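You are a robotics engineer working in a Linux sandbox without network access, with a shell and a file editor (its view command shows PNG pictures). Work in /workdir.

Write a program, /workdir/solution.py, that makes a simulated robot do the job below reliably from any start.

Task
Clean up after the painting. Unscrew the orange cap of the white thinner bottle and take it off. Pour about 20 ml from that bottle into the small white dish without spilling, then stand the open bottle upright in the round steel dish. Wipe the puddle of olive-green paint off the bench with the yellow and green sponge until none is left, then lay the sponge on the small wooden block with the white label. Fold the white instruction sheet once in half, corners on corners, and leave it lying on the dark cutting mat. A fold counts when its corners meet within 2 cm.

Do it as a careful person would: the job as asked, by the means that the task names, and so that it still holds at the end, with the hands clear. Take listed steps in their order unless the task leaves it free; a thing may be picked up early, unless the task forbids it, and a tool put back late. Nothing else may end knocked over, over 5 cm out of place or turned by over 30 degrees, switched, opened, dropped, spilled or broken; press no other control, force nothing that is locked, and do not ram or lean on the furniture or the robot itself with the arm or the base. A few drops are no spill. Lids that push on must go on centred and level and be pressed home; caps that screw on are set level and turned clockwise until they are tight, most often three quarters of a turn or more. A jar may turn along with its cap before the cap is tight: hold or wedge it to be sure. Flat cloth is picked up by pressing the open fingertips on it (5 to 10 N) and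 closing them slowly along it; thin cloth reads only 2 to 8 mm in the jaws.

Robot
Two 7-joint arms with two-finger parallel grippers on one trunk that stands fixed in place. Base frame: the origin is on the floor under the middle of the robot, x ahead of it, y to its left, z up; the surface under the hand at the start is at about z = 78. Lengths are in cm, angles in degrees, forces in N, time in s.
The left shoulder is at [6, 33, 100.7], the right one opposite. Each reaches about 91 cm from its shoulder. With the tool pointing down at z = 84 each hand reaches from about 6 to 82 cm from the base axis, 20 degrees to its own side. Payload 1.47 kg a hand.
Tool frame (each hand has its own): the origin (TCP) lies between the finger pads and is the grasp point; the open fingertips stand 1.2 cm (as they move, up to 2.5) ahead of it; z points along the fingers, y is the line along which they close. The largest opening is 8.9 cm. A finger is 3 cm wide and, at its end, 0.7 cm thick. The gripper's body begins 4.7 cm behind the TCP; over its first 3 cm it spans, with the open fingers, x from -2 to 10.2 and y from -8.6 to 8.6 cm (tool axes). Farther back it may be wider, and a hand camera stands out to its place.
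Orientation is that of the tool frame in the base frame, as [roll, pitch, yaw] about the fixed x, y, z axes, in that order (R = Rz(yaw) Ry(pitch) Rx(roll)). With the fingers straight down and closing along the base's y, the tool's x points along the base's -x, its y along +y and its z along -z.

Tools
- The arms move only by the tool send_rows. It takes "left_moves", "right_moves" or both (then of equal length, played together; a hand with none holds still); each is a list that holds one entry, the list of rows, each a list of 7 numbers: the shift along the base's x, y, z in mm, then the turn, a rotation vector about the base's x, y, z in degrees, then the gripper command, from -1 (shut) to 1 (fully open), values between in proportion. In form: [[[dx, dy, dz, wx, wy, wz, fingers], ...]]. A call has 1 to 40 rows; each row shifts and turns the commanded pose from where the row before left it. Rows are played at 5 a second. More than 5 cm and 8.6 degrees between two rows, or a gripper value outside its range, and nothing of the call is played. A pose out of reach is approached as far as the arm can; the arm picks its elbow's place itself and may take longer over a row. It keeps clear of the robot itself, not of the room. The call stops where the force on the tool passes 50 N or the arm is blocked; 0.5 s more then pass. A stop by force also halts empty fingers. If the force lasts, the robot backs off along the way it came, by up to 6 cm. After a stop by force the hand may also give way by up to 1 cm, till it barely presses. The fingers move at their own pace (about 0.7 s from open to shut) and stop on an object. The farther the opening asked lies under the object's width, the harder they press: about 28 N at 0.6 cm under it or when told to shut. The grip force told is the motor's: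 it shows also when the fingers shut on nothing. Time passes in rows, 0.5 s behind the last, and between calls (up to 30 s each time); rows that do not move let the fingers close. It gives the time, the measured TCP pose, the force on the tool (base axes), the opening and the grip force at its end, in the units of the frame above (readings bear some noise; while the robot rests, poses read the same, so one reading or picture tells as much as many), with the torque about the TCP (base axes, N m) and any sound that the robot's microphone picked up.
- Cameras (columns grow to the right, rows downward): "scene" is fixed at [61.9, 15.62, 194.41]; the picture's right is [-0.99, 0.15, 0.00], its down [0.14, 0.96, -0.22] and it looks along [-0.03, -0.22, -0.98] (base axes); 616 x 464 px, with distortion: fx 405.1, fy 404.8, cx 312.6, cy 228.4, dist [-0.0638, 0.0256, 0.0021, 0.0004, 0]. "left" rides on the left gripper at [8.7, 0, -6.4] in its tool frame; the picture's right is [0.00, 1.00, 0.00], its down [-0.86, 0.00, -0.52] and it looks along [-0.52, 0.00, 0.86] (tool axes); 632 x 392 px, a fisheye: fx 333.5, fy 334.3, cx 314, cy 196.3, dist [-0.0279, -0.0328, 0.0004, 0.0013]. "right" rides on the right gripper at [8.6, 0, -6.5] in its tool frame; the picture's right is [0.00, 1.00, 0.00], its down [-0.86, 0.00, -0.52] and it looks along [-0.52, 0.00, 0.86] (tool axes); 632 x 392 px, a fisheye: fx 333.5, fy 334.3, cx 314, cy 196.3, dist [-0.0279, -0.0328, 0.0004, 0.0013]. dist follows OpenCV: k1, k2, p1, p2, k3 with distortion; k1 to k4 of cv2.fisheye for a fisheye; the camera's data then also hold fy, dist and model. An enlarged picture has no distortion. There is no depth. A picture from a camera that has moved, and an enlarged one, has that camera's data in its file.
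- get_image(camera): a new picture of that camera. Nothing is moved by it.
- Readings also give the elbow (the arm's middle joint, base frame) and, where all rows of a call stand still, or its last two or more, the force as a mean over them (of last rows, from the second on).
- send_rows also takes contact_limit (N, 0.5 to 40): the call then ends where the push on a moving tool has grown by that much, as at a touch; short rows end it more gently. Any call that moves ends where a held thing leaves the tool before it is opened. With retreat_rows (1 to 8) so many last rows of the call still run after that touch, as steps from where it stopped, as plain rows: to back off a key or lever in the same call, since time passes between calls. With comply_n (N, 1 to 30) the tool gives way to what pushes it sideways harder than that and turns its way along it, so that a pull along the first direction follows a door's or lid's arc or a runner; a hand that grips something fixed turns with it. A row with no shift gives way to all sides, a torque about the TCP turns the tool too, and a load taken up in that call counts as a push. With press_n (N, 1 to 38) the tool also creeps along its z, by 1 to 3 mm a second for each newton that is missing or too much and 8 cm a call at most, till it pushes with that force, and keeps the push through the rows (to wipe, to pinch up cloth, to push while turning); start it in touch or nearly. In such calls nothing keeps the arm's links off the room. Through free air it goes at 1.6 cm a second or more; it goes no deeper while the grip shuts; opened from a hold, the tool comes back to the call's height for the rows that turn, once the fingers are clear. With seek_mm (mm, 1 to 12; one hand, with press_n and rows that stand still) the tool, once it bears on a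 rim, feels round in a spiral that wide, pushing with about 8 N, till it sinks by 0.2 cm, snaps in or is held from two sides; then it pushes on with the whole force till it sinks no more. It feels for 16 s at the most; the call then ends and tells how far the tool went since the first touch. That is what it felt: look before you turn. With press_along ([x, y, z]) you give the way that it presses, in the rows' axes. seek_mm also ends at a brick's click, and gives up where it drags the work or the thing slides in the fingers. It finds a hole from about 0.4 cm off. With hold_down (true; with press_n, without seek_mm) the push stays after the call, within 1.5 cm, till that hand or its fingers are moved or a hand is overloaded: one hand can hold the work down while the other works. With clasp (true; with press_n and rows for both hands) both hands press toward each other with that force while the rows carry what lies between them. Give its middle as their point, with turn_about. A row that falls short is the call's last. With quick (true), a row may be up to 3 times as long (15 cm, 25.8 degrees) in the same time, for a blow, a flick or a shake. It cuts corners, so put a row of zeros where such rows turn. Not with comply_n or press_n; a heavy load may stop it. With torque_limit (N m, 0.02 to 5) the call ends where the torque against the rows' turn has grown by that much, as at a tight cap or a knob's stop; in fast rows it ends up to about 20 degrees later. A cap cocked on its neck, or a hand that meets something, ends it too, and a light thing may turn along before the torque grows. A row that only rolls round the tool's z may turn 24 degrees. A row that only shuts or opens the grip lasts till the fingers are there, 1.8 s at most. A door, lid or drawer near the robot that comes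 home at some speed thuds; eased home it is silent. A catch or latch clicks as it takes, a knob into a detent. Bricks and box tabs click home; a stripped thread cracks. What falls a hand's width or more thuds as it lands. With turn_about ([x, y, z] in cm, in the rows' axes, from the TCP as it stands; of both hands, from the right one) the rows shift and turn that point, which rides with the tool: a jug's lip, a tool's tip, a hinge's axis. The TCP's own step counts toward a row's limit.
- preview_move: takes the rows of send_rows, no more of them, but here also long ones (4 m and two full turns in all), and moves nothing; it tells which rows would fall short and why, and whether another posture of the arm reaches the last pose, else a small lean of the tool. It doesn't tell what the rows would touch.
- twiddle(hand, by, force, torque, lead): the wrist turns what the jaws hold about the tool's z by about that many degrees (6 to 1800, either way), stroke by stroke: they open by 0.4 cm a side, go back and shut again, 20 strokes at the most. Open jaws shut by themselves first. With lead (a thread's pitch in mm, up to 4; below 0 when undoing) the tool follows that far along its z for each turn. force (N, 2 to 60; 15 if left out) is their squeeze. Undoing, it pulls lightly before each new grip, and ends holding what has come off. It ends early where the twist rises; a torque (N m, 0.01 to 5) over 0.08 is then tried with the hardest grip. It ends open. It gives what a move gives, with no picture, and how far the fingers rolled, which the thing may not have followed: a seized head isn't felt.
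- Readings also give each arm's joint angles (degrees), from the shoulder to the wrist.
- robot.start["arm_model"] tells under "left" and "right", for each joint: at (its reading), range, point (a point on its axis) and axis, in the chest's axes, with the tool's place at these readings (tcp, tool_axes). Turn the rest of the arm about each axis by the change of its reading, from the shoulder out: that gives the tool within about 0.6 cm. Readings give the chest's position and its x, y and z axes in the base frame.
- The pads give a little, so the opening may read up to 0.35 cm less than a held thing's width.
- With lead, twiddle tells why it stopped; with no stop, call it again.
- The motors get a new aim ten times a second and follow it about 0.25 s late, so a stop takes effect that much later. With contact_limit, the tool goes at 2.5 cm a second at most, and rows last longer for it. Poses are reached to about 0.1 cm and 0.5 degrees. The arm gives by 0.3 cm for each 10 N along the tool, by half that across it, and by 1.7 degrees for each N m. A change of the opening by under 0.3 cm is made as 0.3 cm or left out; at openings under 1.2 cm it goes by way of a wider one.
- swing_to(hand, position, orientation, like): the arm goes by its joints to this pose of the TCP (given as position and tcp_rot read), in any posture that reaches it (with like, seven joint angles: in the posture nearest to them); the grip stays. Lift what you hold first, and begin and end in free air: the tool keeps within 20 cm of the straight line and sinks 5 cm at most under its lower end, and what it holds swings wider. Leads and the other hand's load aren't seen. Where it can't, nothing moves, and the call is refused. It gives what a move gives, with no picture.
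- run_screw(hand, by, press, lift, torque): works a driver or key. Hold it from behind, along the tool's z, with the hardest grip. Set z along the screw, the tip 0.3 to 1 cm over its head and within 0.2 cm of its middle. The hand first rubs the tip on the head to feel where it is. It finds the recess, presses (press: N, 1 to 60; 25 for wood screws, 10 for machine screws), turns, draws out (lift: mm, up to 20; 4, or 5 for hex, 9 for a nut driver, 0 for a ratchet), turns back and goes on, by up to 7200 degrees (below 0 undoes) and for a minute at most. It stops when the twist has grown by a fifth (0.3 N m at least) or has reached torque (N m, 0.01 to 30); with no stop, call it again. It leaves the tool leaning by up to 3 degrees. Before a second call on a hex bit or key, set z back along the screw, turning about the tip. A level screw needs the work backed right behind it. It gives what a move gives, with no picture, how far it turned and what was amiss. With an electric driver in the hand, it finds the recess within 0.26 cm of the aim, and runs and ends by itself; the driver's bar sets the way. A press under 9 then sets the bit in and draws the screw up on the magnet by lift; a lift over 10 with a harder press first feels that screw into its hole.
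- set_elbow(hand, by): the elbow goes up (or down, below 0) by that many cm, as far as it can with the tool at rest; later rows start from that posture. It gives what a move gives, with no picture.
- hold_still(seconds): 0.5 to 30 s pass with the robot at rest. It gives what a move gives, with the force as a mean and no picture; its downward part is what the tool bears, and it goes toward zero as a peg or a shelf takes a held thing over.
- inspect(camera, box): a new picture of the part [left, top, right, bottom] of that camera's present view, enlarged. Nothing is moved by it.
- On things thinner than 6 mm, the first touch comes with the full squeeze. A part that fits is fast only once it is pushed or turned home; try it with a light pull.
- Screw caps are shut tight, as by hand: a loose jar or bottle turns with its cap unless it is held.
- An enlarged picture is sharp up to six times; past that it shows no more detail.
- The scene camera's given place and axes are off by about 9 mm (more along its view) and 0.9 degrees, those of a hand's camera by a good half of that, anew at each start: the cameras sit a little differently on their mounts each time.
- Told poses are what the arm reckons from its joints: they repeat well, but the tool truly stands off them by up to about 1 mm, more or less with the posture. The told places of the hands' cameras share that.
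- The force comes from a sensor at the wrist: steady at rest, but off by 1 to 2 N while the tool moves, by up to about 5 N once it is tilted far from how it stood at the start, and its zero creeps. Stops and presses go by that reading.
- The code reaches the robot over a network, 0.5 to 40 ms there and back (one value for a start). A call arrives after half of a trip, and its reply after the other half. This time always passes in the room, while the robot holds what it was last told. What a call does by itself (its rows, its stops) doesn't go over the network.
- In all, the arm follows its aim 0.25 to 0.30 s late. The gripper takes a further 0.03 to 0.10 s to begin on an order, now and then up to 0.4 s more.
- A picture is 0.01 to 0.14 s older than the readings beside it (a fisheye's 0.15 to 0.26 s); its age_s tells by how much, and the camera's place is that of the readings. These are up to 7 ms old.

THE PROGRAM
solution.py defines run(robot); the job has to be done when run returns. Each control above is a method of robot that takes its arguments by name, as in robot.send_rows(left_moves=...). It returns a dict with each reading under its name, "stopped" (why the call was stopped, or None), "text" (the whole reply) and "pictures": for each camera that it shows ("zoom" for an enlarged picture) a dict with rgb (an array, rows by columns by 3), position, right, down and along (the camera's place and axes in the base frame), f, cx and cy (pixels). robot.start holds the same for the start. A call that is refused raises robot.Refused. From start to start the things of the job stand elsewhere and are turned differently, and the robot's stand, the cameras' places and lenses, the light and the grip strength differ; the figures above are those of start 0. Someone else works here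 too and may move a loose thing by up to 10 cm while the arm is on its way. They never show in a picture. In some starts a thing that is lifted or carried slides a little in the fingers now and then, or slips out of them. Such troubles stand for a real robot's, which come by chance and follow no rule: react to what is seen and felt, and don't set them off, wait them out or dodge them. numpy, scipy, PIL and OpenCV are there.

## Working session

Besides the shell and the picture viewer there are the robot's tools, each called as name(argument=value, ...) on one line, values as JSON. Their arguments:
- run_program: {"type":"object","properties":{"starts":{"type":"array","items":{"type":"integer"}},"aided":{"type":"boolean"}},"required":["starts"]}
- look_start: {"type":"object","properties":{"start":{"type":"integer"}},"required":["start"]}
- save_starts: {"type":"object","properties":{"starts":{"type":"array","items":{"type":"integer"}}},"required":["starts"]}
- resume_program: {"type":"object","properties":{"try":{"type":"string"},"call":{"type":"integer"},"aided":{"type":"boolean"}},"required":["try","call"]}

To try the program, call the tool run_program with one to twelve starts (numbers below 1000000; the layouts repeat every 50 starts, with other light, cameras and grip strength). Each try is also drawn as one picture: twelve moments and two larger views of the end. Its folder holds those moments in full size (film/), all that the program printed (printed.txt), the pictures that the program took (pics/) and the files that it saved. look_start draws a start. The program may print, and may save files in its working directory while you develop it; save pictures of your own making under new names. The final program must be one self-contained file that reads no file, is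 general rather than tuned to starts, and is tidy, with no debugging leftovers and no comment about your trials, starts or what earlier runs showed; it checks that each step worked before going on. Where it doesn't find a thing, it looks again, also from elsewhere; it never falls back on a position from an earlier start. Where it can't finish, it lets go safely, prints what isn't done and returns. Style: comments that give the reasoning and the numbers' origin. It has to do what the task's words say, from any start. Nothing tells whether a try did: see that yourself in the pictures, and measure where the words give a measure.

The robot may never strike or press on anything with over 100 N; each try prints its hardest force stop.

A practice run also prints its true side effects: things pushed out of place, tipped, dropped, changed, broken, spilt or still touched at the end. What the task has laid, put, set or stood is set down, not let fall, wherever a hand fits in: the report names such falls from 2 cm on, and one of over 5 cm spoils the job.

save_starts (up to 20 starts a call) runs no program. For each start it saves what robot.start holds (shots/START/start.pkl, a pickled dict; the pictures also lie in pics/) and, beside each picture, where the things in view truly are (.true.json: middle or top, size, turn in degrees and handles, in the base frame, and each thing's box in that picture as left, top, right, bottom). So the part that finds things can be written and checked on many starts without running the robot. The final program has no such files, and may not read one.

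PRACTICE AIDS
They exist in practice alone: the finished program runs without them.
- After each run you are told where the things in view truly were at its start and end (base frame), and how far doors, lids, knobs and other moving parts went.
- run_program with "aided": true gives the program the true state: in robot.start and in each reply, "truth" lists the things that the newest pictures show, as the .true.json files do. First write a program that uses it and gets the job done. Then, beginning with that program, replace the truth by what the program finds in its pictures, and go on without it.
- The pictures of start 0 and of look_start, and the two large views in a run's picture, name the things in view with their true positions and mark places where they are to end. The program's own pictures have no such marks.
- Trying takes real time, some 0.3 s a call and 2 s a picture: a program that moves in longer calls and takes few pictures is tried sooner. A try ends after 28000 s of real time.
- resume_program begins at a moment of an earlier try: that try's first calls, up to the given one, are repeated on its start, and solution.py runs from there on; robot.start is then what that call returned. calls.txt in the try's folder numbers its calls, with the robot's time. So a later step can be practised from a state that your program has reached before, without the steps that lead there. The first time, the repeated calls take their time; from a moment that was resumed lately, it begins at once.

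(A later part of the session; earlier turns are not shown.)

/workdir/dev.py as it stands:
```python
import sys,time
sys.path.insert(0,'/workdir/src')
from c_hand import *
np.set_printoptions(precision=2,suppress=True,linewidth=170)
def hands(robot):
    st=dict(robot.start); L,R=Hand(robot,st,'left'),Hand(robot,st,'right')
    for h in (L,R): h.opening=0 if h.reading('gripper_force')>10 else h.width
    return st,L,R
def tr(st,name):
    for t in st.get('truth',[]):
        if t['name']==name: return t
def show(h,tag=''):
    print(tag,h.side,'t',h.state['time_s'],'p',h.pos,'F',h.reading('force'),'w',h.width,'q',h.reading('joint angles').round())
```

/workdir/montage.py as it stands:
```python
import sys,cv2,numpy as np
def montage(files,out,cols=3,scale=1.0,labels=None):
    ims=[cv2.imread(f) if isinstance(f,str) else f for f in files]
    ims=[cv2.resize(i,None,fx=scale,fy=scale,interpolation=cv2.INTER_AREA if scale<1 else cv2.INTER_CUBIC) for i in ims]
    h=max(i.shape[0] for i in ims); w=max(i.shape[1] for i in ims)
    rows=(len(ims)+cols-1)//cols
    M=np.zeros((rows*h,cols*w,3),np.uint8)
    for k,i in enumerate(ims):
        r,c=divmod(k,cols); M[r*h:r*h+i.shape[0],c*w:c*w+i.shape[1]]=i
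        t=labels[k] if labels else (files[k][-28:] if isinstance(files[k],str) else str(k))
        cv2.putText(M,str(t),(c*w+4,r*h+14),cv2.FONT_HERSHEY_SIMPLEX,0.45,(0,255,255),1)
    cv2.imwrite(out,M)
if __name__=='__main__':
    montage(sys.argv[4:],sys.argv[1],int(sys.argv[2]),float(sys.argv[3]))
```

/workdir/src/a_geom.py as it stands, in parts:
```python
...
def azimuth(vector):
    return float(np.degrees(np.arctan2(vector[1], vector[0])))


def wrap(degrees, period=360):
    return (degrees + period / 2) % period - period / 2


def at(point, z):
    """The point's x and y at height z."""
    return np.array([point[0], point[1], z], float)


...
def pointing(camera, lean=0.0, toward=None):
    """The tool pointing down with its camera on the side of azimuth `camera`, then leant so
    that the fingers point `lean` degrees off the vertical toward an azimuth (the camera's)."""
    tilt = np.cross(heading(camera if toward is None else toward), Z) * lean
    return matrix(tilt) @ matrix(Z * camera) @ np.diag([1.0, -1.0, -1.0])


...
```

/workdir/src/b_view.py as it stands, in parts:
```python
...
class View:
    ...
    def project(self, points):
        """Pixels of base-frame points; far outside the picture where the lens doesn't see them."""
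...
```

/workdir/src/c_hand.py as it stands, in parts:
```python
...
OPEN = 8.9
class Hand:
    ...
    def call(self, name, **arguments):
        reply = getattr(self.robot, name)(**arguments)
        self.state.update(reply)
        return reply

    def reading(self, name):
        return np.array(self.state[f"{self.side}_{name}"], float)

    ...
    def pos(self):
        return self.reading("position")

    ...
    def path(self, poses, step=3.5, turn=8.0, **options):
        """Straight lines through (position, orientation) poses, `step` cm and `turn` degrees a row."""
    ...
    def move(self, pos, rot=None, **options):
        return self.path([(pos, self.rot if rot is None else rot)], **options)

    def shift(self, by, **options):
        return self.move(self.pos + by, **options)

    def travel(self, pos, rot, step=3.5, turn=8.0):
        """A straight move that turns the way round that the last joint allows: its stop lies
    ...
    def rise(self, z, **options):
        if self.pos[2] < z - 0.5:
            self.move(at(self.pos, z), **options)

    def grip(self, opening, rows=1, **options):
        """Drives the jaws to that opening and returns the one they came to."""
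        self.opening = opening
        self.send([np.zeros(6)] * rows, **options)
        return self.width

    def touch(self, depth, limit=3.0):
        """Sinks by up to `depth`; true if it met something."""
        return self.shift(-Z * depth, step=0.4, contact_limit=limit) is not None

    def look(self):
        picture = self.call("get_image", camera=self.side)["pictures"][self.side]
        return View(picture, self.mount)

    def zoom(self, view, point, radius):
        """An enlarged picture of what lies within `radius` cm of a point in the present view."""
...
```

View /workdir/tmp/m.png

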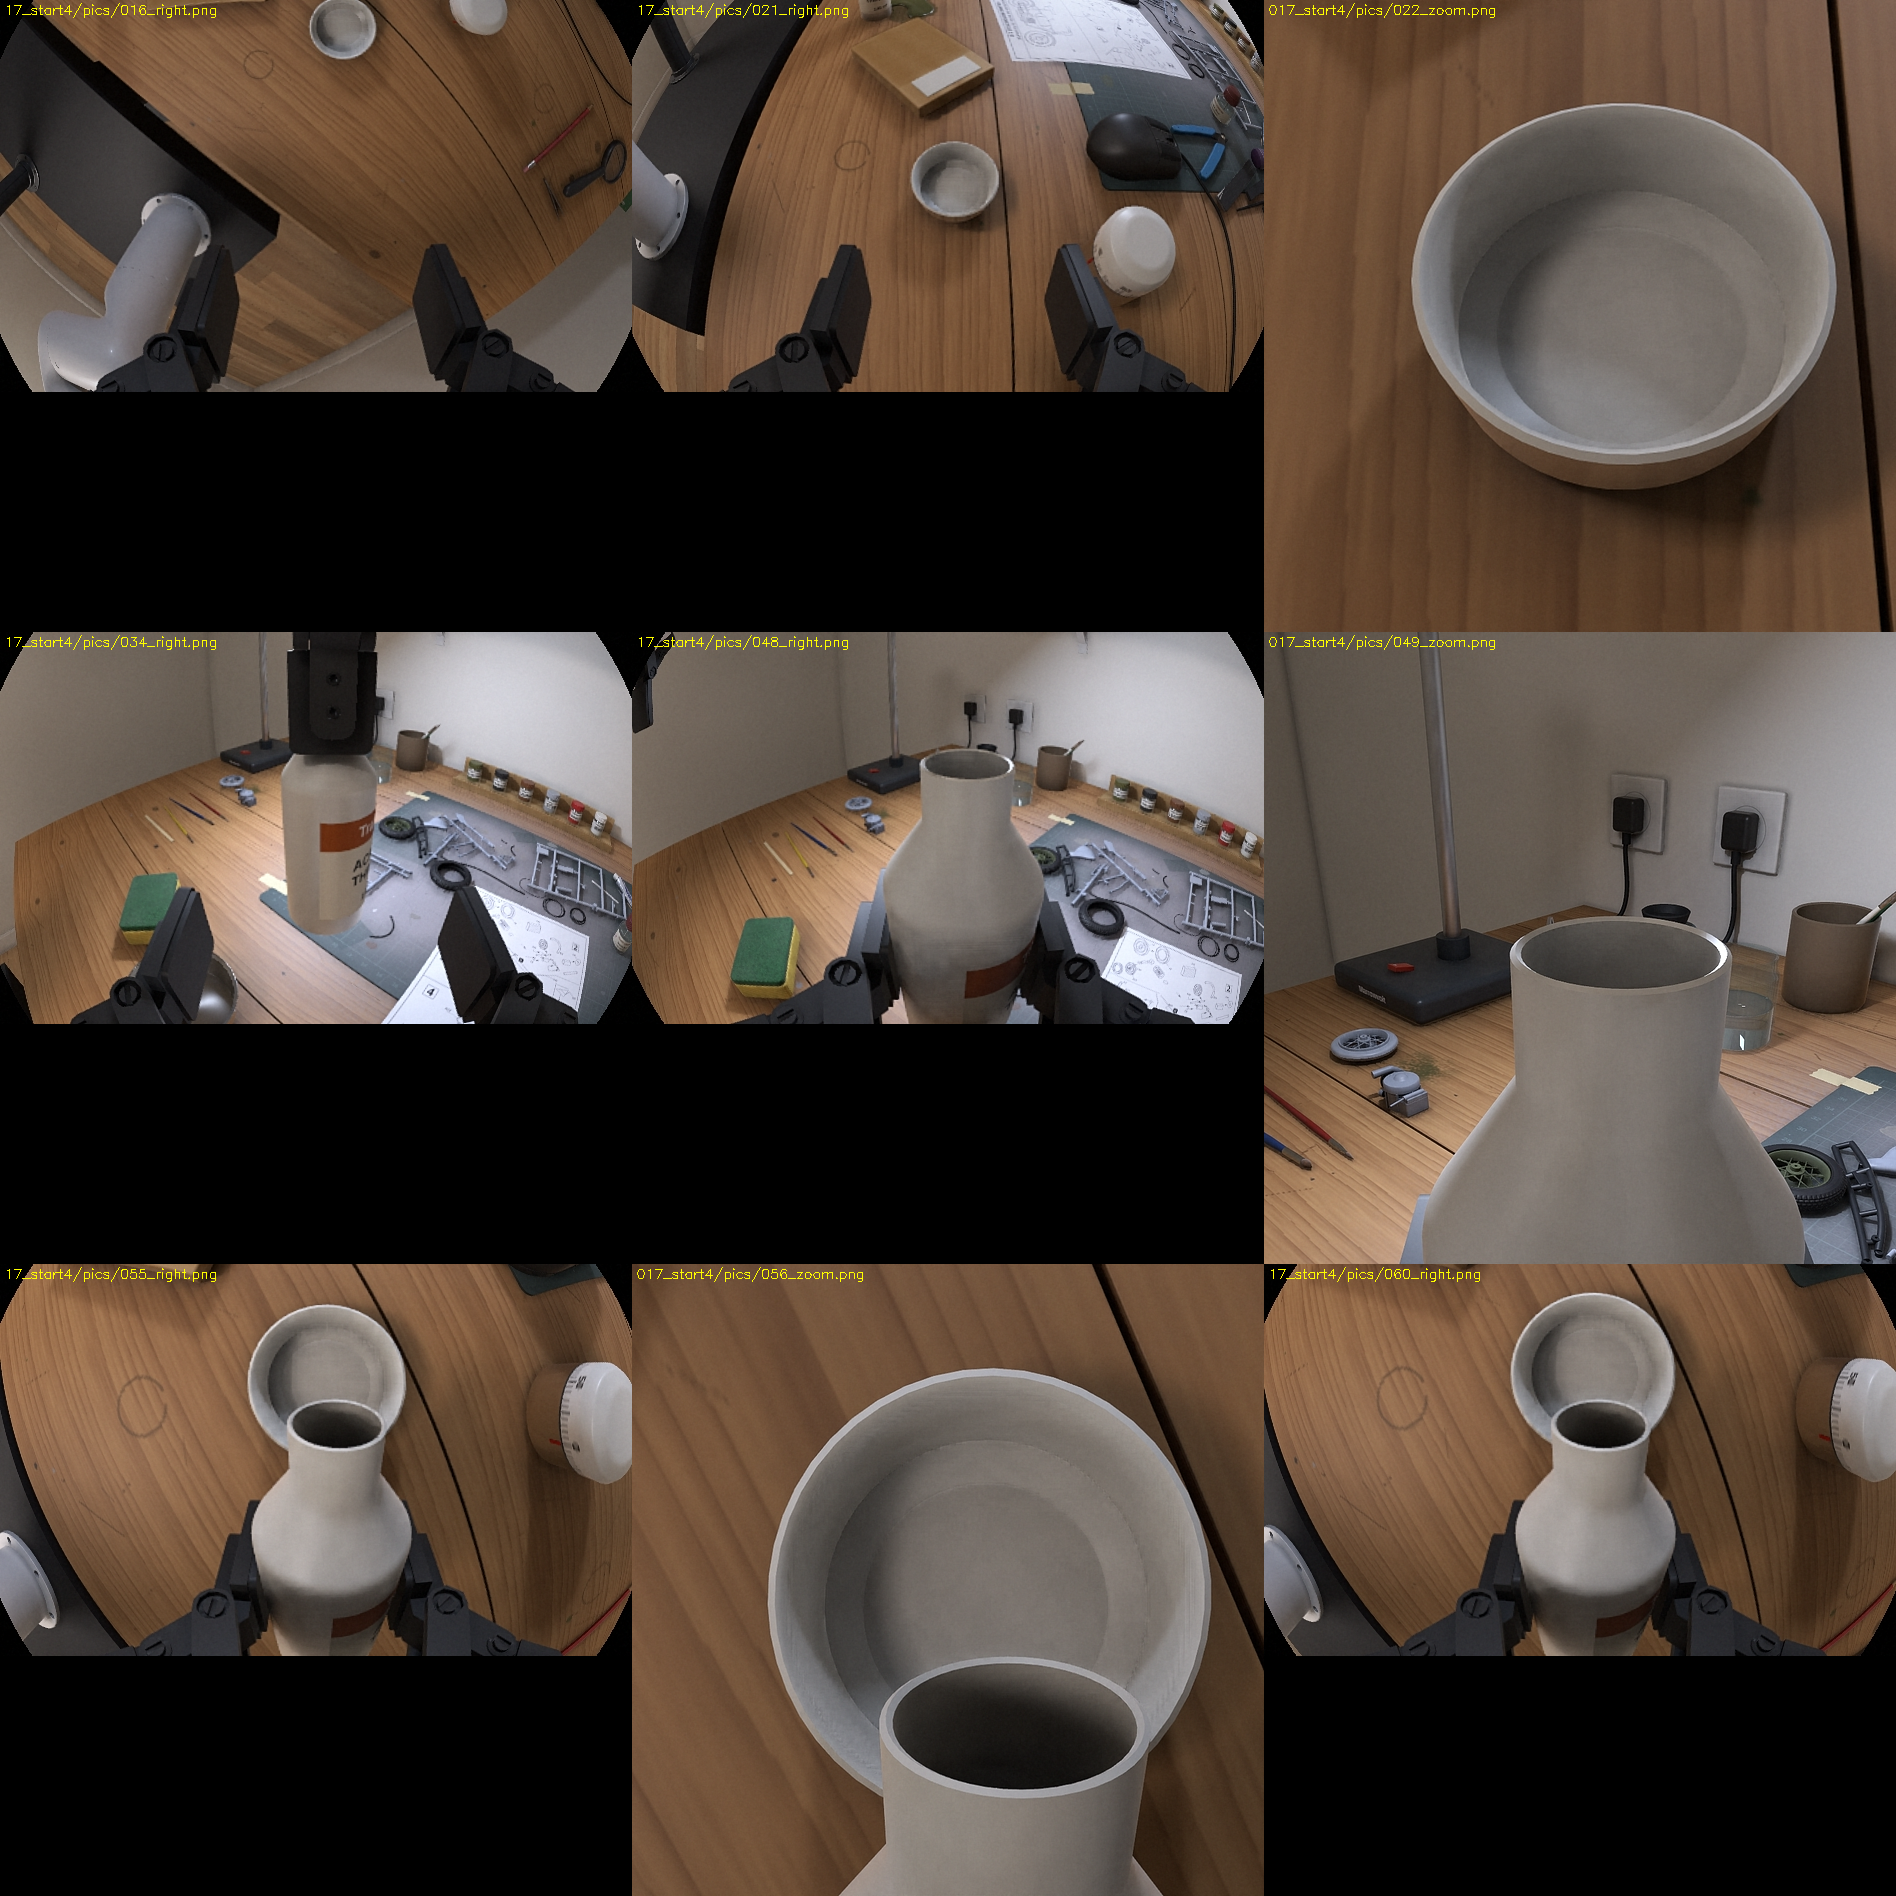

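```bash
cd /workdir && d=runs/017_start4/pics; python3 montage.py tmp/m.png 4 0.75 $d/061_zoom.png $d/066_zoom.png $d/070_zoom.png $d/075_zoom.png $d/080_zoom.png $d/084_zoom.png $d/089_zoom.png $d/093_zoom.png $d/098_zoom.png $d/104_zoom.png $d/112_left.png $d/118_left.png; cat runs/017_start4/calls.txt | sed -n '26,50p' | tr '\n' ';'
```

```text
26 49.2 s get_image;27 50.8 s send_rows;28 52.6 s send_rows;29 97.1 s twiddle;30 98.3 s send_rows;31 100.3 s send_rows;32 101.4 s send_rows;33 102.1 s send_rows;34 103.1 s send_rows;35 104.0 s send_rows;36 106.4 s send_rows;37 106.4 s get_image;38 106.4 s inspect;39 109.4 s send_rows;40 114.3 s send_rows;41 117.5 s send_rows;42 117.5 s get_image;43 117.5 s inspect;44 118.9 s send_rows;45 124.4 s hold_still;46 124.4 s get_image;47 124.4 s inspect;48 125.6 s send_rows;49 131.1 s hold_still;50 131.1 s get_image;
```

View /workdir/tmp/m.png

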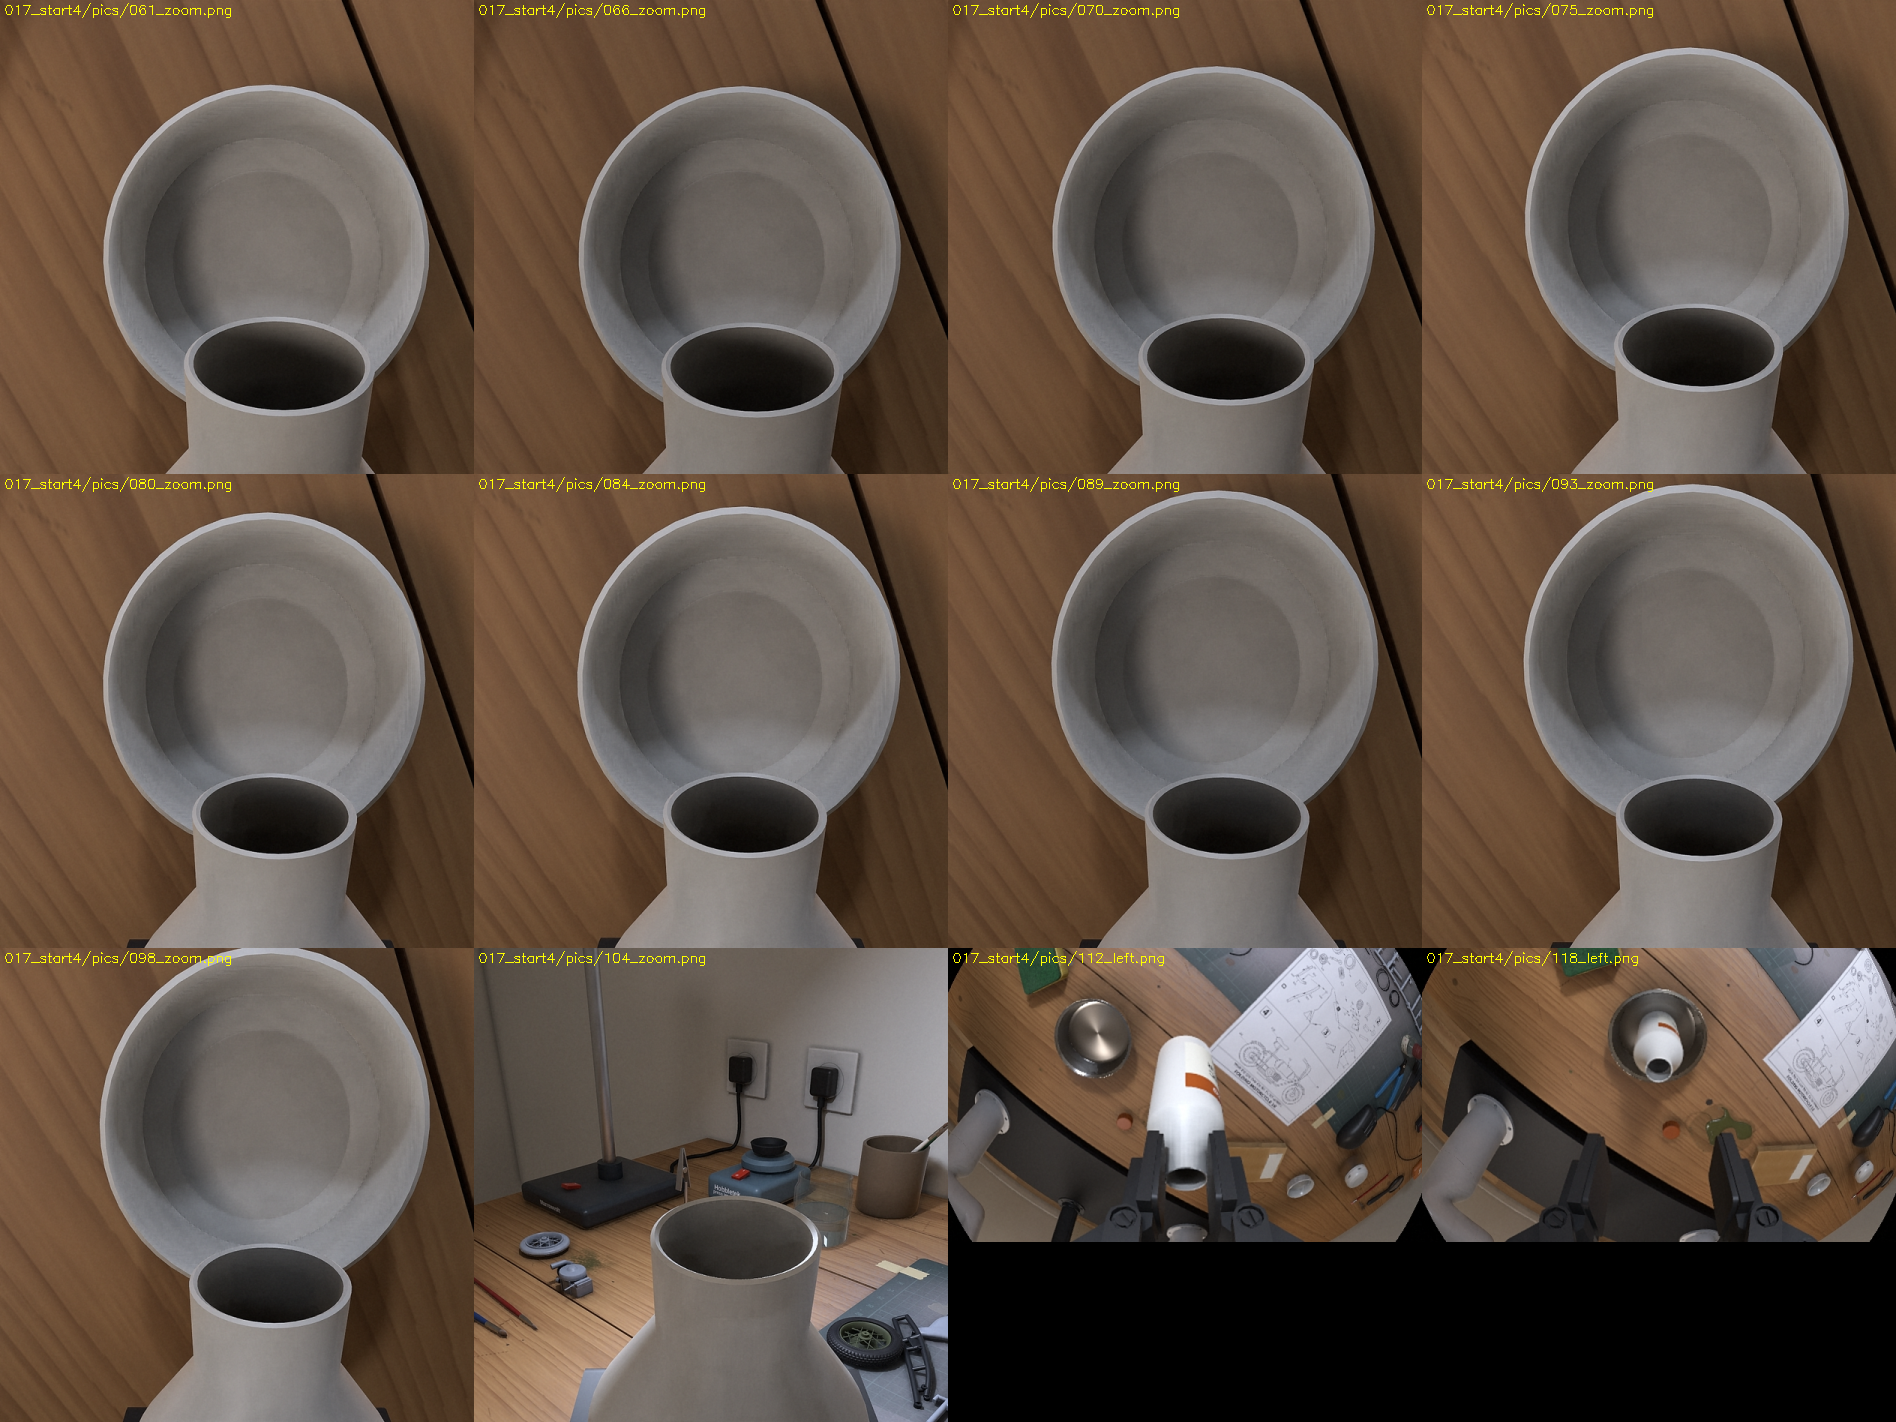

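```bash
cd /workdir && cat > solution.py <<'E'
import sys; sys.path.insert(0,'/workdir')
from dev import *
def run(robot):
    st,L,R=hands(robot)
    def rep(tag):
        b,c=tr(st,'thinner bottle'),tr(st,'thinner cap')
        print(tag,'bottle',b['centre'],b['yaw'],b['tilt'],'cap',c['centre'],c['yaw'],c['tilt'],'L',L.pos,L.width,L.reading('force'),L.reading('moment'),L.reading('joint angles')[6],'Rw',R.width,'t',st['time_s'])
    R.look(); rep('0')
    for i in range(6):
        r=L.call('twiddle',hand='left',by=-150,force=30,torque=1.5,lead=-3); print(r['text'].split('\n')[-3:]); rep(i)
        R.look()
        if 'come off' in (r['stopped'] or ''): break
E
```

```text
(no output)
```

resume_program(try="017_start4", call=28, aided=true)

```text
start 4: the program ran to its end; ended at 80 s after 5 calls; force stops 0; side effects: thinner is still touched; thinner/cap is still touched; sponge was laid on the spill, not wiped over it; picture: runs/018_start4/film.png
truly, at the start (base frame, cm): thinner bottle middle [46.5, -40.8, 83.8], turned 33.0 degrees; white mixing dish middle [44.9, -31.3, 79.1], turned 138.0 degrees; dish top [42.9, 20.2, 79.4], turned 77.0 degrees; sponge middle [46.4, 34.7, 79.6]; wooden display base middle [41.0, -14.9, 78.9], turned 40.0 degrees; instruction sheet middle [65.7, -2.5, 78.3], its own corners [[50.2, 6.8, 78.0], [51.7, -13.9, 78.0], [81.1, -11.8, 78.3], [79.6, 8.9, 78.4]], 100% lying open; cutting mat top [75.3, -1.2, 78.3], turned -90.0 degrees; thinner cap middle [46.5, -40.8, 89.2], turned 33.0 degrees; steel parts dish middle [42.9, 20.2, 80.1], turned 77.0 degrees; timer dial middle [57.5, -38.5, 82.8], turned to 0.0 degrees (shut 0.0, open 355.0); kitchen timer middle [57.5, -38.5, 79.7], turned -90.0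 degrees; narrow sprue middle [69.8, 20.7, 78.7], turned -90.0 degrees; black computer mouse middle [63.0, -26.9, 80.1], turned -87.0 degrees; left mouse button middle [65.3, -25.0, 81.0], turned to -0.0 degrees (shut 0.0, open 2.0); right mouse button middle [65.6, -28.5, 81.0], turned to -0.0 degrees (shut 0.0, open 2.0); black rubber tyre middle [78.7, 12.2, 79.0]
truly, at the end (base frame, cm): thinner bottle middle [52.0, 12.1, 98.4], turned 36.0 degrees; white mixing dish middle [44.9, -31.3, 79.1], turned 138.0 degrees; dish top [42.9, 20.2, 79.4], turned 77.0 degrees; sponge middle [46.4, 34.7, 79.6]; wooden display base middle [41.0, -14.9, 78.9], turned 40.0 degrees; instruction sheet middle [65.7, -2.5, 78.3], its own corners [[50.2, 6.8, 78.0], [51.7, -13.9, 78.0], [81.1, -11.8, 78.3], [79.6, 8.9, 78.4]], 100% lying open; cutting mat top [75.3, -1.2, 78.3], turned -90.0 degrees; thinner cap middle [52.0, 12.1, 104.7], turned -37.0 degrees; steel parts dish middle [42.9, 20.2, 80.1], turned 77.0 degrees; narrow sprue middle [69.8, 20.7, 78.7], turned -90.0 degrees; black rubber tyre middle [78.7, 12.2, 79.0]; long black tubing middle [83.2, 8.4, 78.4]; short sprue middle [84.5, 16.4, 78.7], turned -90.0 degrees; lamp head middle [74.0, 41.8, 117.3], turned to 0.0 degrees (shut -25.0, open 45.0); painted wheel middle [83.8, 24.6, 79.0], turned -70.0 degrees; grey mudguard stay middle [86.3, 12.5, 78.8], turned -90.0 degrees
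truly, parts that move: timer dial turns from 0 (shut) to 355 (open) degrees: 0 at the start, 0 to 0 on the way, 0 at the end; left mouse button turns from 0 (shut) to 2 (open) degrees: -0 at the start, -0 to -0 on the way, -0 at the end; right mouse button turns from 0 (shut) to 2 (open) degrees: -0 at the start, -0 to -0 on the way, -0 at the end; lamp head turns from -25 (shut) to 45 (open) degrees: 0 at the start, 0 to 0 on the way, 0 at the end; tweezer leg turns from 0 (shut) to 6 (open) degrees: -0 at the start, -0 to -0 on the way, -0 at the end; nipper handle turns from 0 (shut) to 18 (open) degrees: -0 at the start, -0 to -0 on the way, -0 at the end
0 bottle [52.1, 12.0, 98.3] 33.0 0 cap [52.1, 12.0, 103.7] 33.0 0 L [ 52.05  12.01 105.08] 2.56 [-1.6  2.1 -0.5] [0.14 0.08 0.  ] -18.2 Rw 4.36 t 52.6
['chest axes: [[1.0, 0.0, 0.0], [0.0, 1.0, 0.0], [0.0, 0.0, 1.0]]', 'fingers rolled: -150.0', 'strokes: 2']
0 bottle [52.0, 12.1, 98.4] 36.0 0 cap [52.0, 12.1, 104.0] -176.0 0 L [ 52.03  11.97 105.2 ] 3.84 [0.1 0.1 0. ] [-0.02  0.01  0.  ] 131.8 Rw 4.32 t 63.8
['fingers rolled: -140.0', 'strokes: 2', 'stopped: it has come off its thread and is still held']
1 bottle [52.0, 12.1, 98.4] 36.0 0 cap [52.0, 12.1, 104.7] -37.0 0 L [ 51.96  12.09 105.86] 2.56 [ 0.2  0.3 -0.3] [-0.04  0.02 -0.01] 151.2 Rw 4.32 t 79.8
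```

```bash
cd /workdir && cat >> src/b_view.py <<'E'

    def colours(self, points):
        """The picture's colours at a two-dimensional array of base-frame points."""
        pixels = self.project(points).astype(np.float32)
        return cv2.remap(self.rgb, pixels[..., 0], pixels[..., 1], cv2.INTER_LINEAR)
E
cat >> dev.py <<'E'
def ortho(view,c,half,z=78,res=0.05):
    g=np.arange(-half,half,res); P=np.stack(np.broadcast_arrays(c[0]+g[:,None],c[1]+g[None,:],z),-1)
    return view.colours(P)
def save(name,rgb): cv2.imwrite(name,np.ascontiguousarray(rgb[:,:,::-1]))
E
cat > solution.py <<'E'
import sys; sys.path.insert(0,'/workdir')
from dev import *
def run(robot):
    t0=time.time()
    st,L,R=hands(robot)
    L.travel(np.array([44,34,102.]),pointing(0)); L.look()
    s=tr(st,'sponge'); print(s); C=np.array(s['corners']); e=max([C[1]-C[0],C[2]-C[1]],key=np.linalg.norm); a=wrap(azimuth(e),180); c=np.array(s['centre'])
    L.opening=OPEN; L.travel(at(c,88),pointing(a)); L.move(at(c,81.6),step=2); L.look(); print(L.grip(0)); show(L); L.look(); L.shift(Z*4,step=1.5); L.look(); print(tr(st,'sponge'))
    L.rise(104); P=np.array([38.5,1.5,78]); n=[0]
    def check():
        L.rise(88); L.travel(at(P+[4,0,0],98),pointing(0)); v=L.look(); save(f'o{n[0]}.png',ortho(v,P,12)); n[0]+=1; print(tr(st,'sponge'),'real',time.time()-t0)
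    L.travel(at(P,104),pointing(0)); check()
    for y,N in [(-2,4),(2,8)]:
        L.move(at(P+[9,y,0],84)); L.touch(4,2); show(L)
        L.shift(-X*16,step=1.0,press_n=N); show(L); check()
    L.move(at(P+[9,-5,0],84)); L.touch(4,2)
    Q=L.rot; z=L.pos[2]
    L.path([(at(P+[dx,dy,0],z),Q) for dx,dy in [(-5,-5),(-5,-1),(6,-1),(6,3),(-1,3)]],step=2,press_n=6); show(L); check()
E
```

```text
(no output)
```

resume_program(try="017_start4", call=97, aided=true)

```text
start 4: the program ran to its end; ended at 243 s after 31 calls; force stops 3, the hardest at 65 N; side effects: sponge is still touched; thinner was dropped, not set down; picture: runs/019_start4/film.png
truly, at the start (base frame, cm): thinner bottle middle [46.5, -40.8, 83.8], turned 33.0 degrees; white mixing dish middle [44.9, -31.3, 79.1], turned 138.0 degrees; dish top [42.9, 20.2, 79.4], turned 77.0 degrees; sponge middle [46.4, 34.7, 79.6]; wooden display base middle [41.0, -14.9, 78.9], turned 40.0 degrees; instruction sheet middle [65.7, -2.5, 78.3], its own corners [[50.2, 6.8, 78.0], [51.7, -13.9, 78.0], [81.1, -11.8, 78.3], [79.6, 8.9, 78.4]], 100% lying open; cutting mat top [75.3, -1.2, 78.3], turned -90.0 degrees; thinner cap middle [46.5, -40.8, 89.2], turned 33.0 degrees; steel parts dish middle [42.9, 20.2, 80.1], turned 77.0 degrees; timer dial middle [57.5, -38.5, 82.8], turned to 0.0 degrees (shut 0.0, open 355.0); kitchen timer middle [57.5, -38.5, 79.7], turned -90.0 degrees; narrow sprue middle [69.8, 20.7, 78.7], turned -90.0 degrees; black computer mouse middle [63.0, -26.9, 80.1], turned -87.0 degrees; left mouse button middle [65.3, -25.0, 81.0], turned to -0.0 degrees (shut 0.0, open 2.0); right mouse button middle [65.6, -28.5, 81.0], turned to -0.0 degrees (shut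 0.0, open 2.0); black rubber tyre middle [78.7, 12.2, 79.0]
truly, at the end (base frame, cm): thinner bottle middle [51.9, 12.0, 83.8], turned -29.0 degrees; white mixing dish middle [44.9, -31.3, 79.1], turned 138.0 degrees; dish top [42.7, 22.4, 79.4], turned 73.0 degrees; sponge middle [42.6, 2.6, 93.2]; wooden display base middle [41.0, -14.9, 78.9], turned 40.0 degrees; instruction sheet middle [51.2, -1.7, 78.1], its own corners [[48.8, 16.2, 78.0], [36.9, 1.9, 78.1], [53.5, -19.6, 78.0], [68.8, -5.5, 78.4]], 100% lying open; cutting mat top [75.3, -1.2, 78.3], turned -90.0 degrees; thinner cap middle [25.6, 7.5, 78.7], turned -32.0 degrees; timer dial middle [57.5, -38.5, 82.8], turned to 0.0 degrees (shut 0.0, open 355.0); steel parts dish middle [42.7, 22.4, 80.1], turned 73.0 degrees; kitchen timer middle [57.5, -38.5, 79.7], turned -90.0 degrees; black computer mouse middle [63.0, -26.9, 80.1], turned -87.0 degrees; right mouse button middle [65.6, -28.5, 81.0], turned to -0.0 degrees (shut 0.0, open 2.0); left mouse button middle [65.3, -25.0, 81.0], turned to -0.0 degrees (shut 0.0, open 2.0); curved black tubing middle [65.0, 13.8, 78.4]; scroll wheel middle [66.2, -26.8, 80.2], turned to 0.0 degrees (shut 0.0, open 360.0)
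truly, parts that move: timer dial turns from 0 (shut) to 355 (open) degrees: 0 at the start, 0 to 0 on the way, 0 at the end; left mouse button turns from 0 (shut) to 2 (open) degrees: -0 at the start, -0 to -0 on the way, -0 at the end; right mouse button turns from 0 (shut) to 2 (open) degrees: -0 at the start, -0 to -0 on the way, -0 at the end; lamp head turns from -25 (shut) to 45 (open) degrees: 0 at the start, 0 to 0 on the way, 0 at the end; scroll wheel turns from 0 (shut) to 360 (open) degrees: 0 at the start, 0 to 0 on the way, 0 at the end
{'name': 'sponge', 'centre': [46.4, 34.7, 79.6], 'corners': [[51.4, 36.7, 80.9], [46.4, 40.1, 78.3], [41.4, 32.6, 78.3], [46.4, 29.3, 79.7]], 'top_z': 81.2}
2.04
 left t 204.7 p [46.54 34.72 82.1 ] F [-0.9 -0.1 11.1] w 2.04 q [-97. -34.  94. 138.  47.  50.  20.]
{'name': 'sponge', 'centre': [46.1, 34.9, 82.0], 'corners': [[50.9, 36.4, 81.4], [45.5, 39.9, 81.5], [41.3, 33.4, 81.6], [46.6, 29.9, 81.3]], 'top_z': 84.0}
{'name': 'sponge', 'centre': [42.6, 2.7, 93.1], 'corners': [[46.9, -0.5, 94.4], [47.1, 5.5, 91.8], [38.2, 5.7, 91.8], [38.1, -0.3, 94.3]], 'top_z': 96.4} real 36.37013030052185
  STOP left stopped in row 5 (left hand): the force on the tool changed by as much as was asked; the commanded pose now li
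 left t 215.4 p [47.56 -0.57 83.2 ] F [-0.1 -1.2  2.2] w 0.48 q [-81. -52. 106. 108.  55.  66.   4.]
 left t 219.4 p [31.67 -0.48 82.82] F [2.6 0.1 3.4] w 0.48 q [-44. -46.  92. 134.  56.  59.  12.]
{'name': 'sponge', 'centre': [42.6, 2.6, 93.2], 'corners': [[46.9, -0.6, 94.4], [47.1, 5.5, 92.0], [38.1, 5.6, 91.9], [38.1, -0.5, 94.3]], 'top_z': 96.4} real 93.05204892158508
  STOP left stopped in row 5 (left hand): the force on the tool changed by as much as was asked; the commanded pose now li
 left t 225.2 p [47.56  3.42 83.09] F [-0.1 -1.7  2.9] w 0.48 q [-82. -45. 108. 114.  51.  61.   2.]
 left t 229.1 p [31.94  3.51 82.3 ] F [ 5.2 -0.1  7.7] w 0.48 q [-42. -40.  90. 140.  52.  54.  12.]
{'name': 'sponge', 'centre': [42.6, 2.6, 93.1], 'corners': [[46.9, -0.6, 94.2], [47.1, 5.6, 92.0], [38.1, 5.7, 92.0], [38.1, -0.5, 94.2]], 'top_z': 96.3} real 134.9854290485382
  STOP left stopped in row 5 (left hand): the force on the tool changed by as much as was asked; the commanded pose now li
 left t 240.3 p [37.64  4.49 82.6 ] F [ 3.2 -0.5  5.5] w 0.48 q [-57. -35.  97. 134.  47.  51.   8.]
{'name': 'sponge', 'centre': [42.6, 2.6, 93.2], 'corners': [[47.0, -0.6, 94.3], [47.2, 5.6, 92.2], [38.2, 5.7, 92.1], [38.2, -0.5, 94.2]], 'top_z': 96.5} real 188.94967484474182
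```

```bash
cd /workdir && d=runs/019_start4; ls $d $d/pics/*.png | tr '\n' ' '; python3 montage.py tmp/m.png 4 0.75 $(ls $d/pics/*left.png | tail -8) $d/o?.png
```

```text
runs/019_start4/pics/124_left.png runs/019_start4/pics/126_left.png runs/019_start4/pics/129_left.png runs/019_start4/pics/132_left.png runs/019_start4/pics/134_left.png runs/019_start4/pics/138_left.png runs/019_start4/pics/145_left.png runs/019_start4/pics/152_left.png runs/019_start4/pics/159_left.png  runs/019_start4: calls.txt film film.png o0.png o1.png o2.png o3.png pics printed.txt solution.py 
```

View /workdir/tmp/m.png

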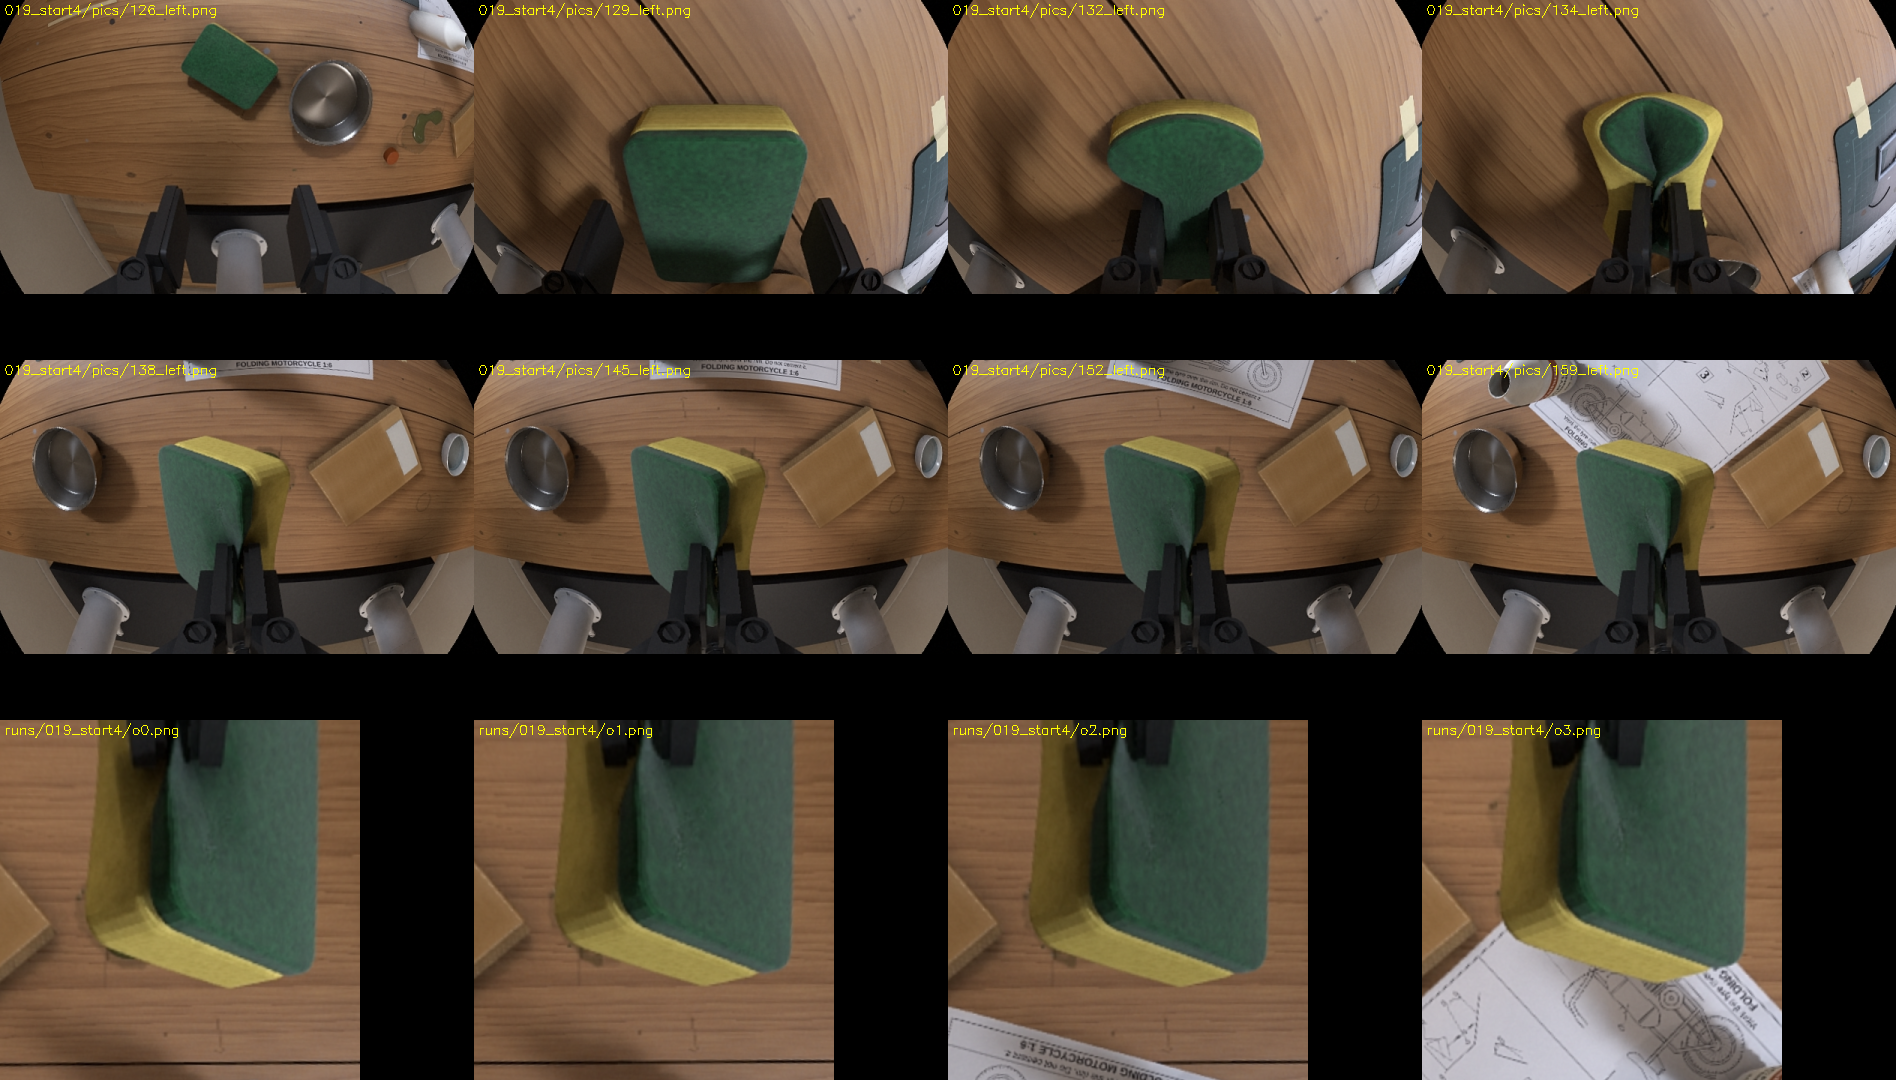

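```bash
cd /workdir && cat > solution.py <<'E'
import sys; sys.path.insert(0,'/workdir')
from dev import *
def run(robot):
    t0=time.time()
    st,L,R=hands(robot)
    s=tr(st,'sponge'); print(s); C=np.array(s['corners']); e=max([C[1]-C[0],C[2]-C[1]],key=np.linalg.norm); a=wrap(azimuth(e)-40,180)+40; c=np.array(s['centre'])
    sh=np.array(tr(st,'instruction sheet')['centre']); P=at(sh+[-27,4,0],78); n=[0]
    L.travel(at(P+[0,38,0],102),pointing(-90,35))
    def check():
        R.rise(85); R.travel(at(P+[0,-16,0],90),pointing(0)); v=L.look(); z=L.zoom(v,P,14); save(f'o{n[0]}.png',ortho(z,P,12)); n[0]+=1; print(tr(st,'sponge'),'real',time.time()-t0)
    R.opening=OPEN; R.travel(at(c,92),pointing(a)); R.move(at(c,81.3),step=2); print(R.grip(4.4)); show(R); print(R.reading('gripper_force')); R.look(); R.shift(Z*4,step=1.5); R.look(); print(tr(st,'sponge'))
    check()
    R.move(at(P+[3,-8,0],83)); R.touch(3,2); show(R)
    R.shift(Y*14,step=1.0,press_n=4); show(R); R.look(); check()
    R.move(at(P+[-3,-8,0],83)); R.touch(3,2); show(R)
    R.shift(Y*14,step=2.5,press_n=7); show(R); R.look(); check()
    R.move(at(P+[0,-6,0],83)); R.touch(3,2)
    Q=R.rot; z=R.pos[2]
    R.path([(at(P+[dx,dy,0],z),Q) for dx,dy in [(-4,-6),(-4,6),(0,6),(0,-6),(4,-6),(4,6)]],step=2,press_n=5); show(R); R.look(); check()
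E
```

```text
(no output)
```

run_program(starts=[3], aided=true)

```text
start 3: the program ran to its end; ended at 45 s after 34 calls; force stops 0; side effects: sponge is still touched; picture: runs/020_start3/film.png
truly, at the start (base frame, cm): thinner bottle middle [42.1, -16.5, 83.8], turned 103.0 degrees; white mixing dish middle [32.4, -26.8, 79.1], turned 88.0 degrees; dish top [40.2, 48.5, 79.4], turned 20.0 degrees; sponge middle [44.1, 17.4, 79.6]; wooden display base middle [35.6, -43.0, 78.9], turned -57.0 degrees; instruction sheet middle [65.7, 2.5, 78.3], its own corners [[50.2, 11.8, 78.0], [51.7, -8.9, 78.0], [81.1, -6.8, 78.3], [79.6, 13.9, 78.4]], 100% lying open; cutting mat top [75.3, 3.8, 78.3], turned -90.0 degrees; thinner cap middle [42.1, -16.5, 89.2], turned 103.0 degrees; timer dial middle [57.5, -33.5, 82.8], turned to 0.0 degrees (shut 0.0, open 355.0); kitchen timer middle [57.5, -33.5, 79.7], turned -90.0 degrees; black computer mouse middle [63.0, -21.9, 80.1], turned -87.0 degrees; left mouse button middle [65.3, -20.0, 81.0], turned to -0.0 degrees (shut 0.0, open 2.0); right mouse button middle [65.6, -23.5, 81.0], turned to -0.0 degrees (shut 0.0, open 2.0)
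truly, at the end (base frame, cm): thinner bottle middle [42.1, -16.5, 83.8], turned 103.0 degrees; white mixing dish middle [32.4, -26.8, 79.1], turned 88.0 degrees; dish top [40.2, 48.5, 79.4], turned 20.0 degrees; sponge middle [38.8, -9.4, 87.8]; wooden display base middle [35.6, -43.0, 78.9], turned -57.0 degrees; instruction sheet middle [65.7, 2.5, 78.3], its own corners [[50.2, 11.8, 78.0], [51.7, -8.9, 78.0], [81.1, -6.8, 78.3], [79.6, 13.9, 78.4]], 100% lying open; cutting mat top [75.3, 3.8, 78.3], turned -90.0 degrees; thinner cap middle [42.1, -16.5, 89.2], turned 103.0 degrees; steel parts dish middle [40.2, 48.5, 80.1], turned 20.0 degrees; black computer mouse middle [63.0, -21.9, 80.1], turned -87.0 degrees; left mouse button middle [65.3, -20.0, 81.0], turned to -0.0 degrees (shut 0.0, open 2.0); timer dial middle [57.5, -33.5, 82.8], turned to 0.0 degrees (shut 0.0, open 355.0); scroll wheel middle [66.2, -21.8, 80.2], turned to 0.0 degrees (shut 0.0, open 360.0); right mouse button middle [65.6, -23.5, 81.0], turned to -0.0 degrees (shut 0.0, open 2.0); kitchen timer middle [57.5, -33.5, 79.7], turned -90.0 degrees; wooden stirrer middle [55.7, 60.5, 78.1], turned -88.0 degrees
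truly, parts that move: timer dial turns from 0 (shut) to 355 (open) degrees: 0 at the start, 0 to 0 on the way, 0 at the end; left mouse button turns from 0 (shut) to 2 (open) degrees: -0 at the start, -0 to -0 on the way, -0 at the end; right mouse button turns from 0 (shut) to 2 (open) degrees: -0 at the start, -0 to -0 on the way, -0 at the end; lamp head turns from -25 (shut) to 45 (open) degrees: 0 at the start, 0 to 0 on the way, 0 at the end; scroll wheel turns from 0 (shut) to 360 (open) degrees: 0 at the start, 0 to 0 on the way, 0 at the end
{'name': 'sponge', 'centre': [44.1, 17.4, 79.6], 'corners': [[48.4, 14.1, 78.3], [45.5, 22.6, 78.3], [39.8, 20.6, 78.3], [42.7, 12.2, 79.7]], 'top_z': 81.2}
4.6
 right t 9.3 p [44.13 17.36 81.53] F [0.1 0.2 3.8] w 4.6 q [ 86.  52. -48.  82.  40.  64. -78.]
8.2
{'name': 'sponge', 'centre': [44.0, 17.3, 83.0], 'corners': [[48.4, 14.3, 81.8], [45.6, 22.5, 81.7], [39.7, 20.4, 81.8], [42.5, 12.2, 81.8]], 'top_z': 84.8}
{'name': 'sponge', 'centre': [38.8, -9.4, 87.8], 'corners': [[43.0, -12.6, 86.6], [43.1, -6.3, 86.6], [34.5, -6.2, 86.7], [34.4, -12.5, 86.6]], 'top_z': 89.6} real 27.570467233657837
  STOP right stopped in row 5 (right hand): the force on the tool changed by as much as was asked; the commanded pose now l
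 right t 17.0 p [41.72 -1.56 81.9 ] F [0.  0.1 1. ] w 4.56 q [110.  45. -76. 122.  53.  59.   5.]
 right t 20.6 p [41.7  12.38 81.49] F [-0.3 -2.2  3.6] w 4.6 q [101.  53. -64.  97.  52.  65.  21.]
{'name': 'sponge', 'centre': [38.8, -9.5, 87.7], 'corners': [[43.0, -12.7, 86.5], [43.1, -6.4, 86.5], [34.5, -6.3, 86.6], [34.4, -12.6, 86.5]], 'top_z': 89.5} real 64.09500455856323
  STOP right stopped in row 5 (right hand): the force on the tool changed by as much as was asked; the commanded pose now l
 right t 26.6 p [35.8  -1.5  81.83] F [-0.1  0.2  1. ] w 4.56 q [124.  38. -80. 132.  50.  53.  11.]
 right t 28.3 p [35.8  12.42 81.36] F [-0.3 -2.9  4.2] w 4.6 q [111.  48. -65. 107.  50.  60.  25.]
{'name': 'sponge', 'centre': [38.8, -9.5, 87.8], 'corners': [[43.0, -12.7, 86.5], [43.1, -6.4, 86.5], [34.5, -6.3, 86.6], [34.4, -12.6, 86.5]], 'top_z': 89.6} real 94.27550053596497
  STOP right stopped in row 5 (right hand): the force on the tool changed by as much as was asked; the commanded pose now l
 right t 40.9 p [42.74 12.33 81.31] F [-0.1 -2.7  4.7] w 4.6 q [ 93.  46. -53.  97.  42.  59.  26.]
{'name': 'sponge', 'centre': [38.8, -9.4, 87.8], 'corners': [[43.1, -12.6, 86.6], [43.2, -6.3, 86.6], [34.6, -6.2, 86.6], [34.5, -12.5, 86.6]], 'top_z': 89.6} real 136.85313200950623
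```

```bash
cd /workdir && d=runs/020_start3; python3 montage.py tmp/m.png 4 0.75 $(ls $d/pics/*right.png | tail -4) $d/o?.png
```

```text
(no output)
```

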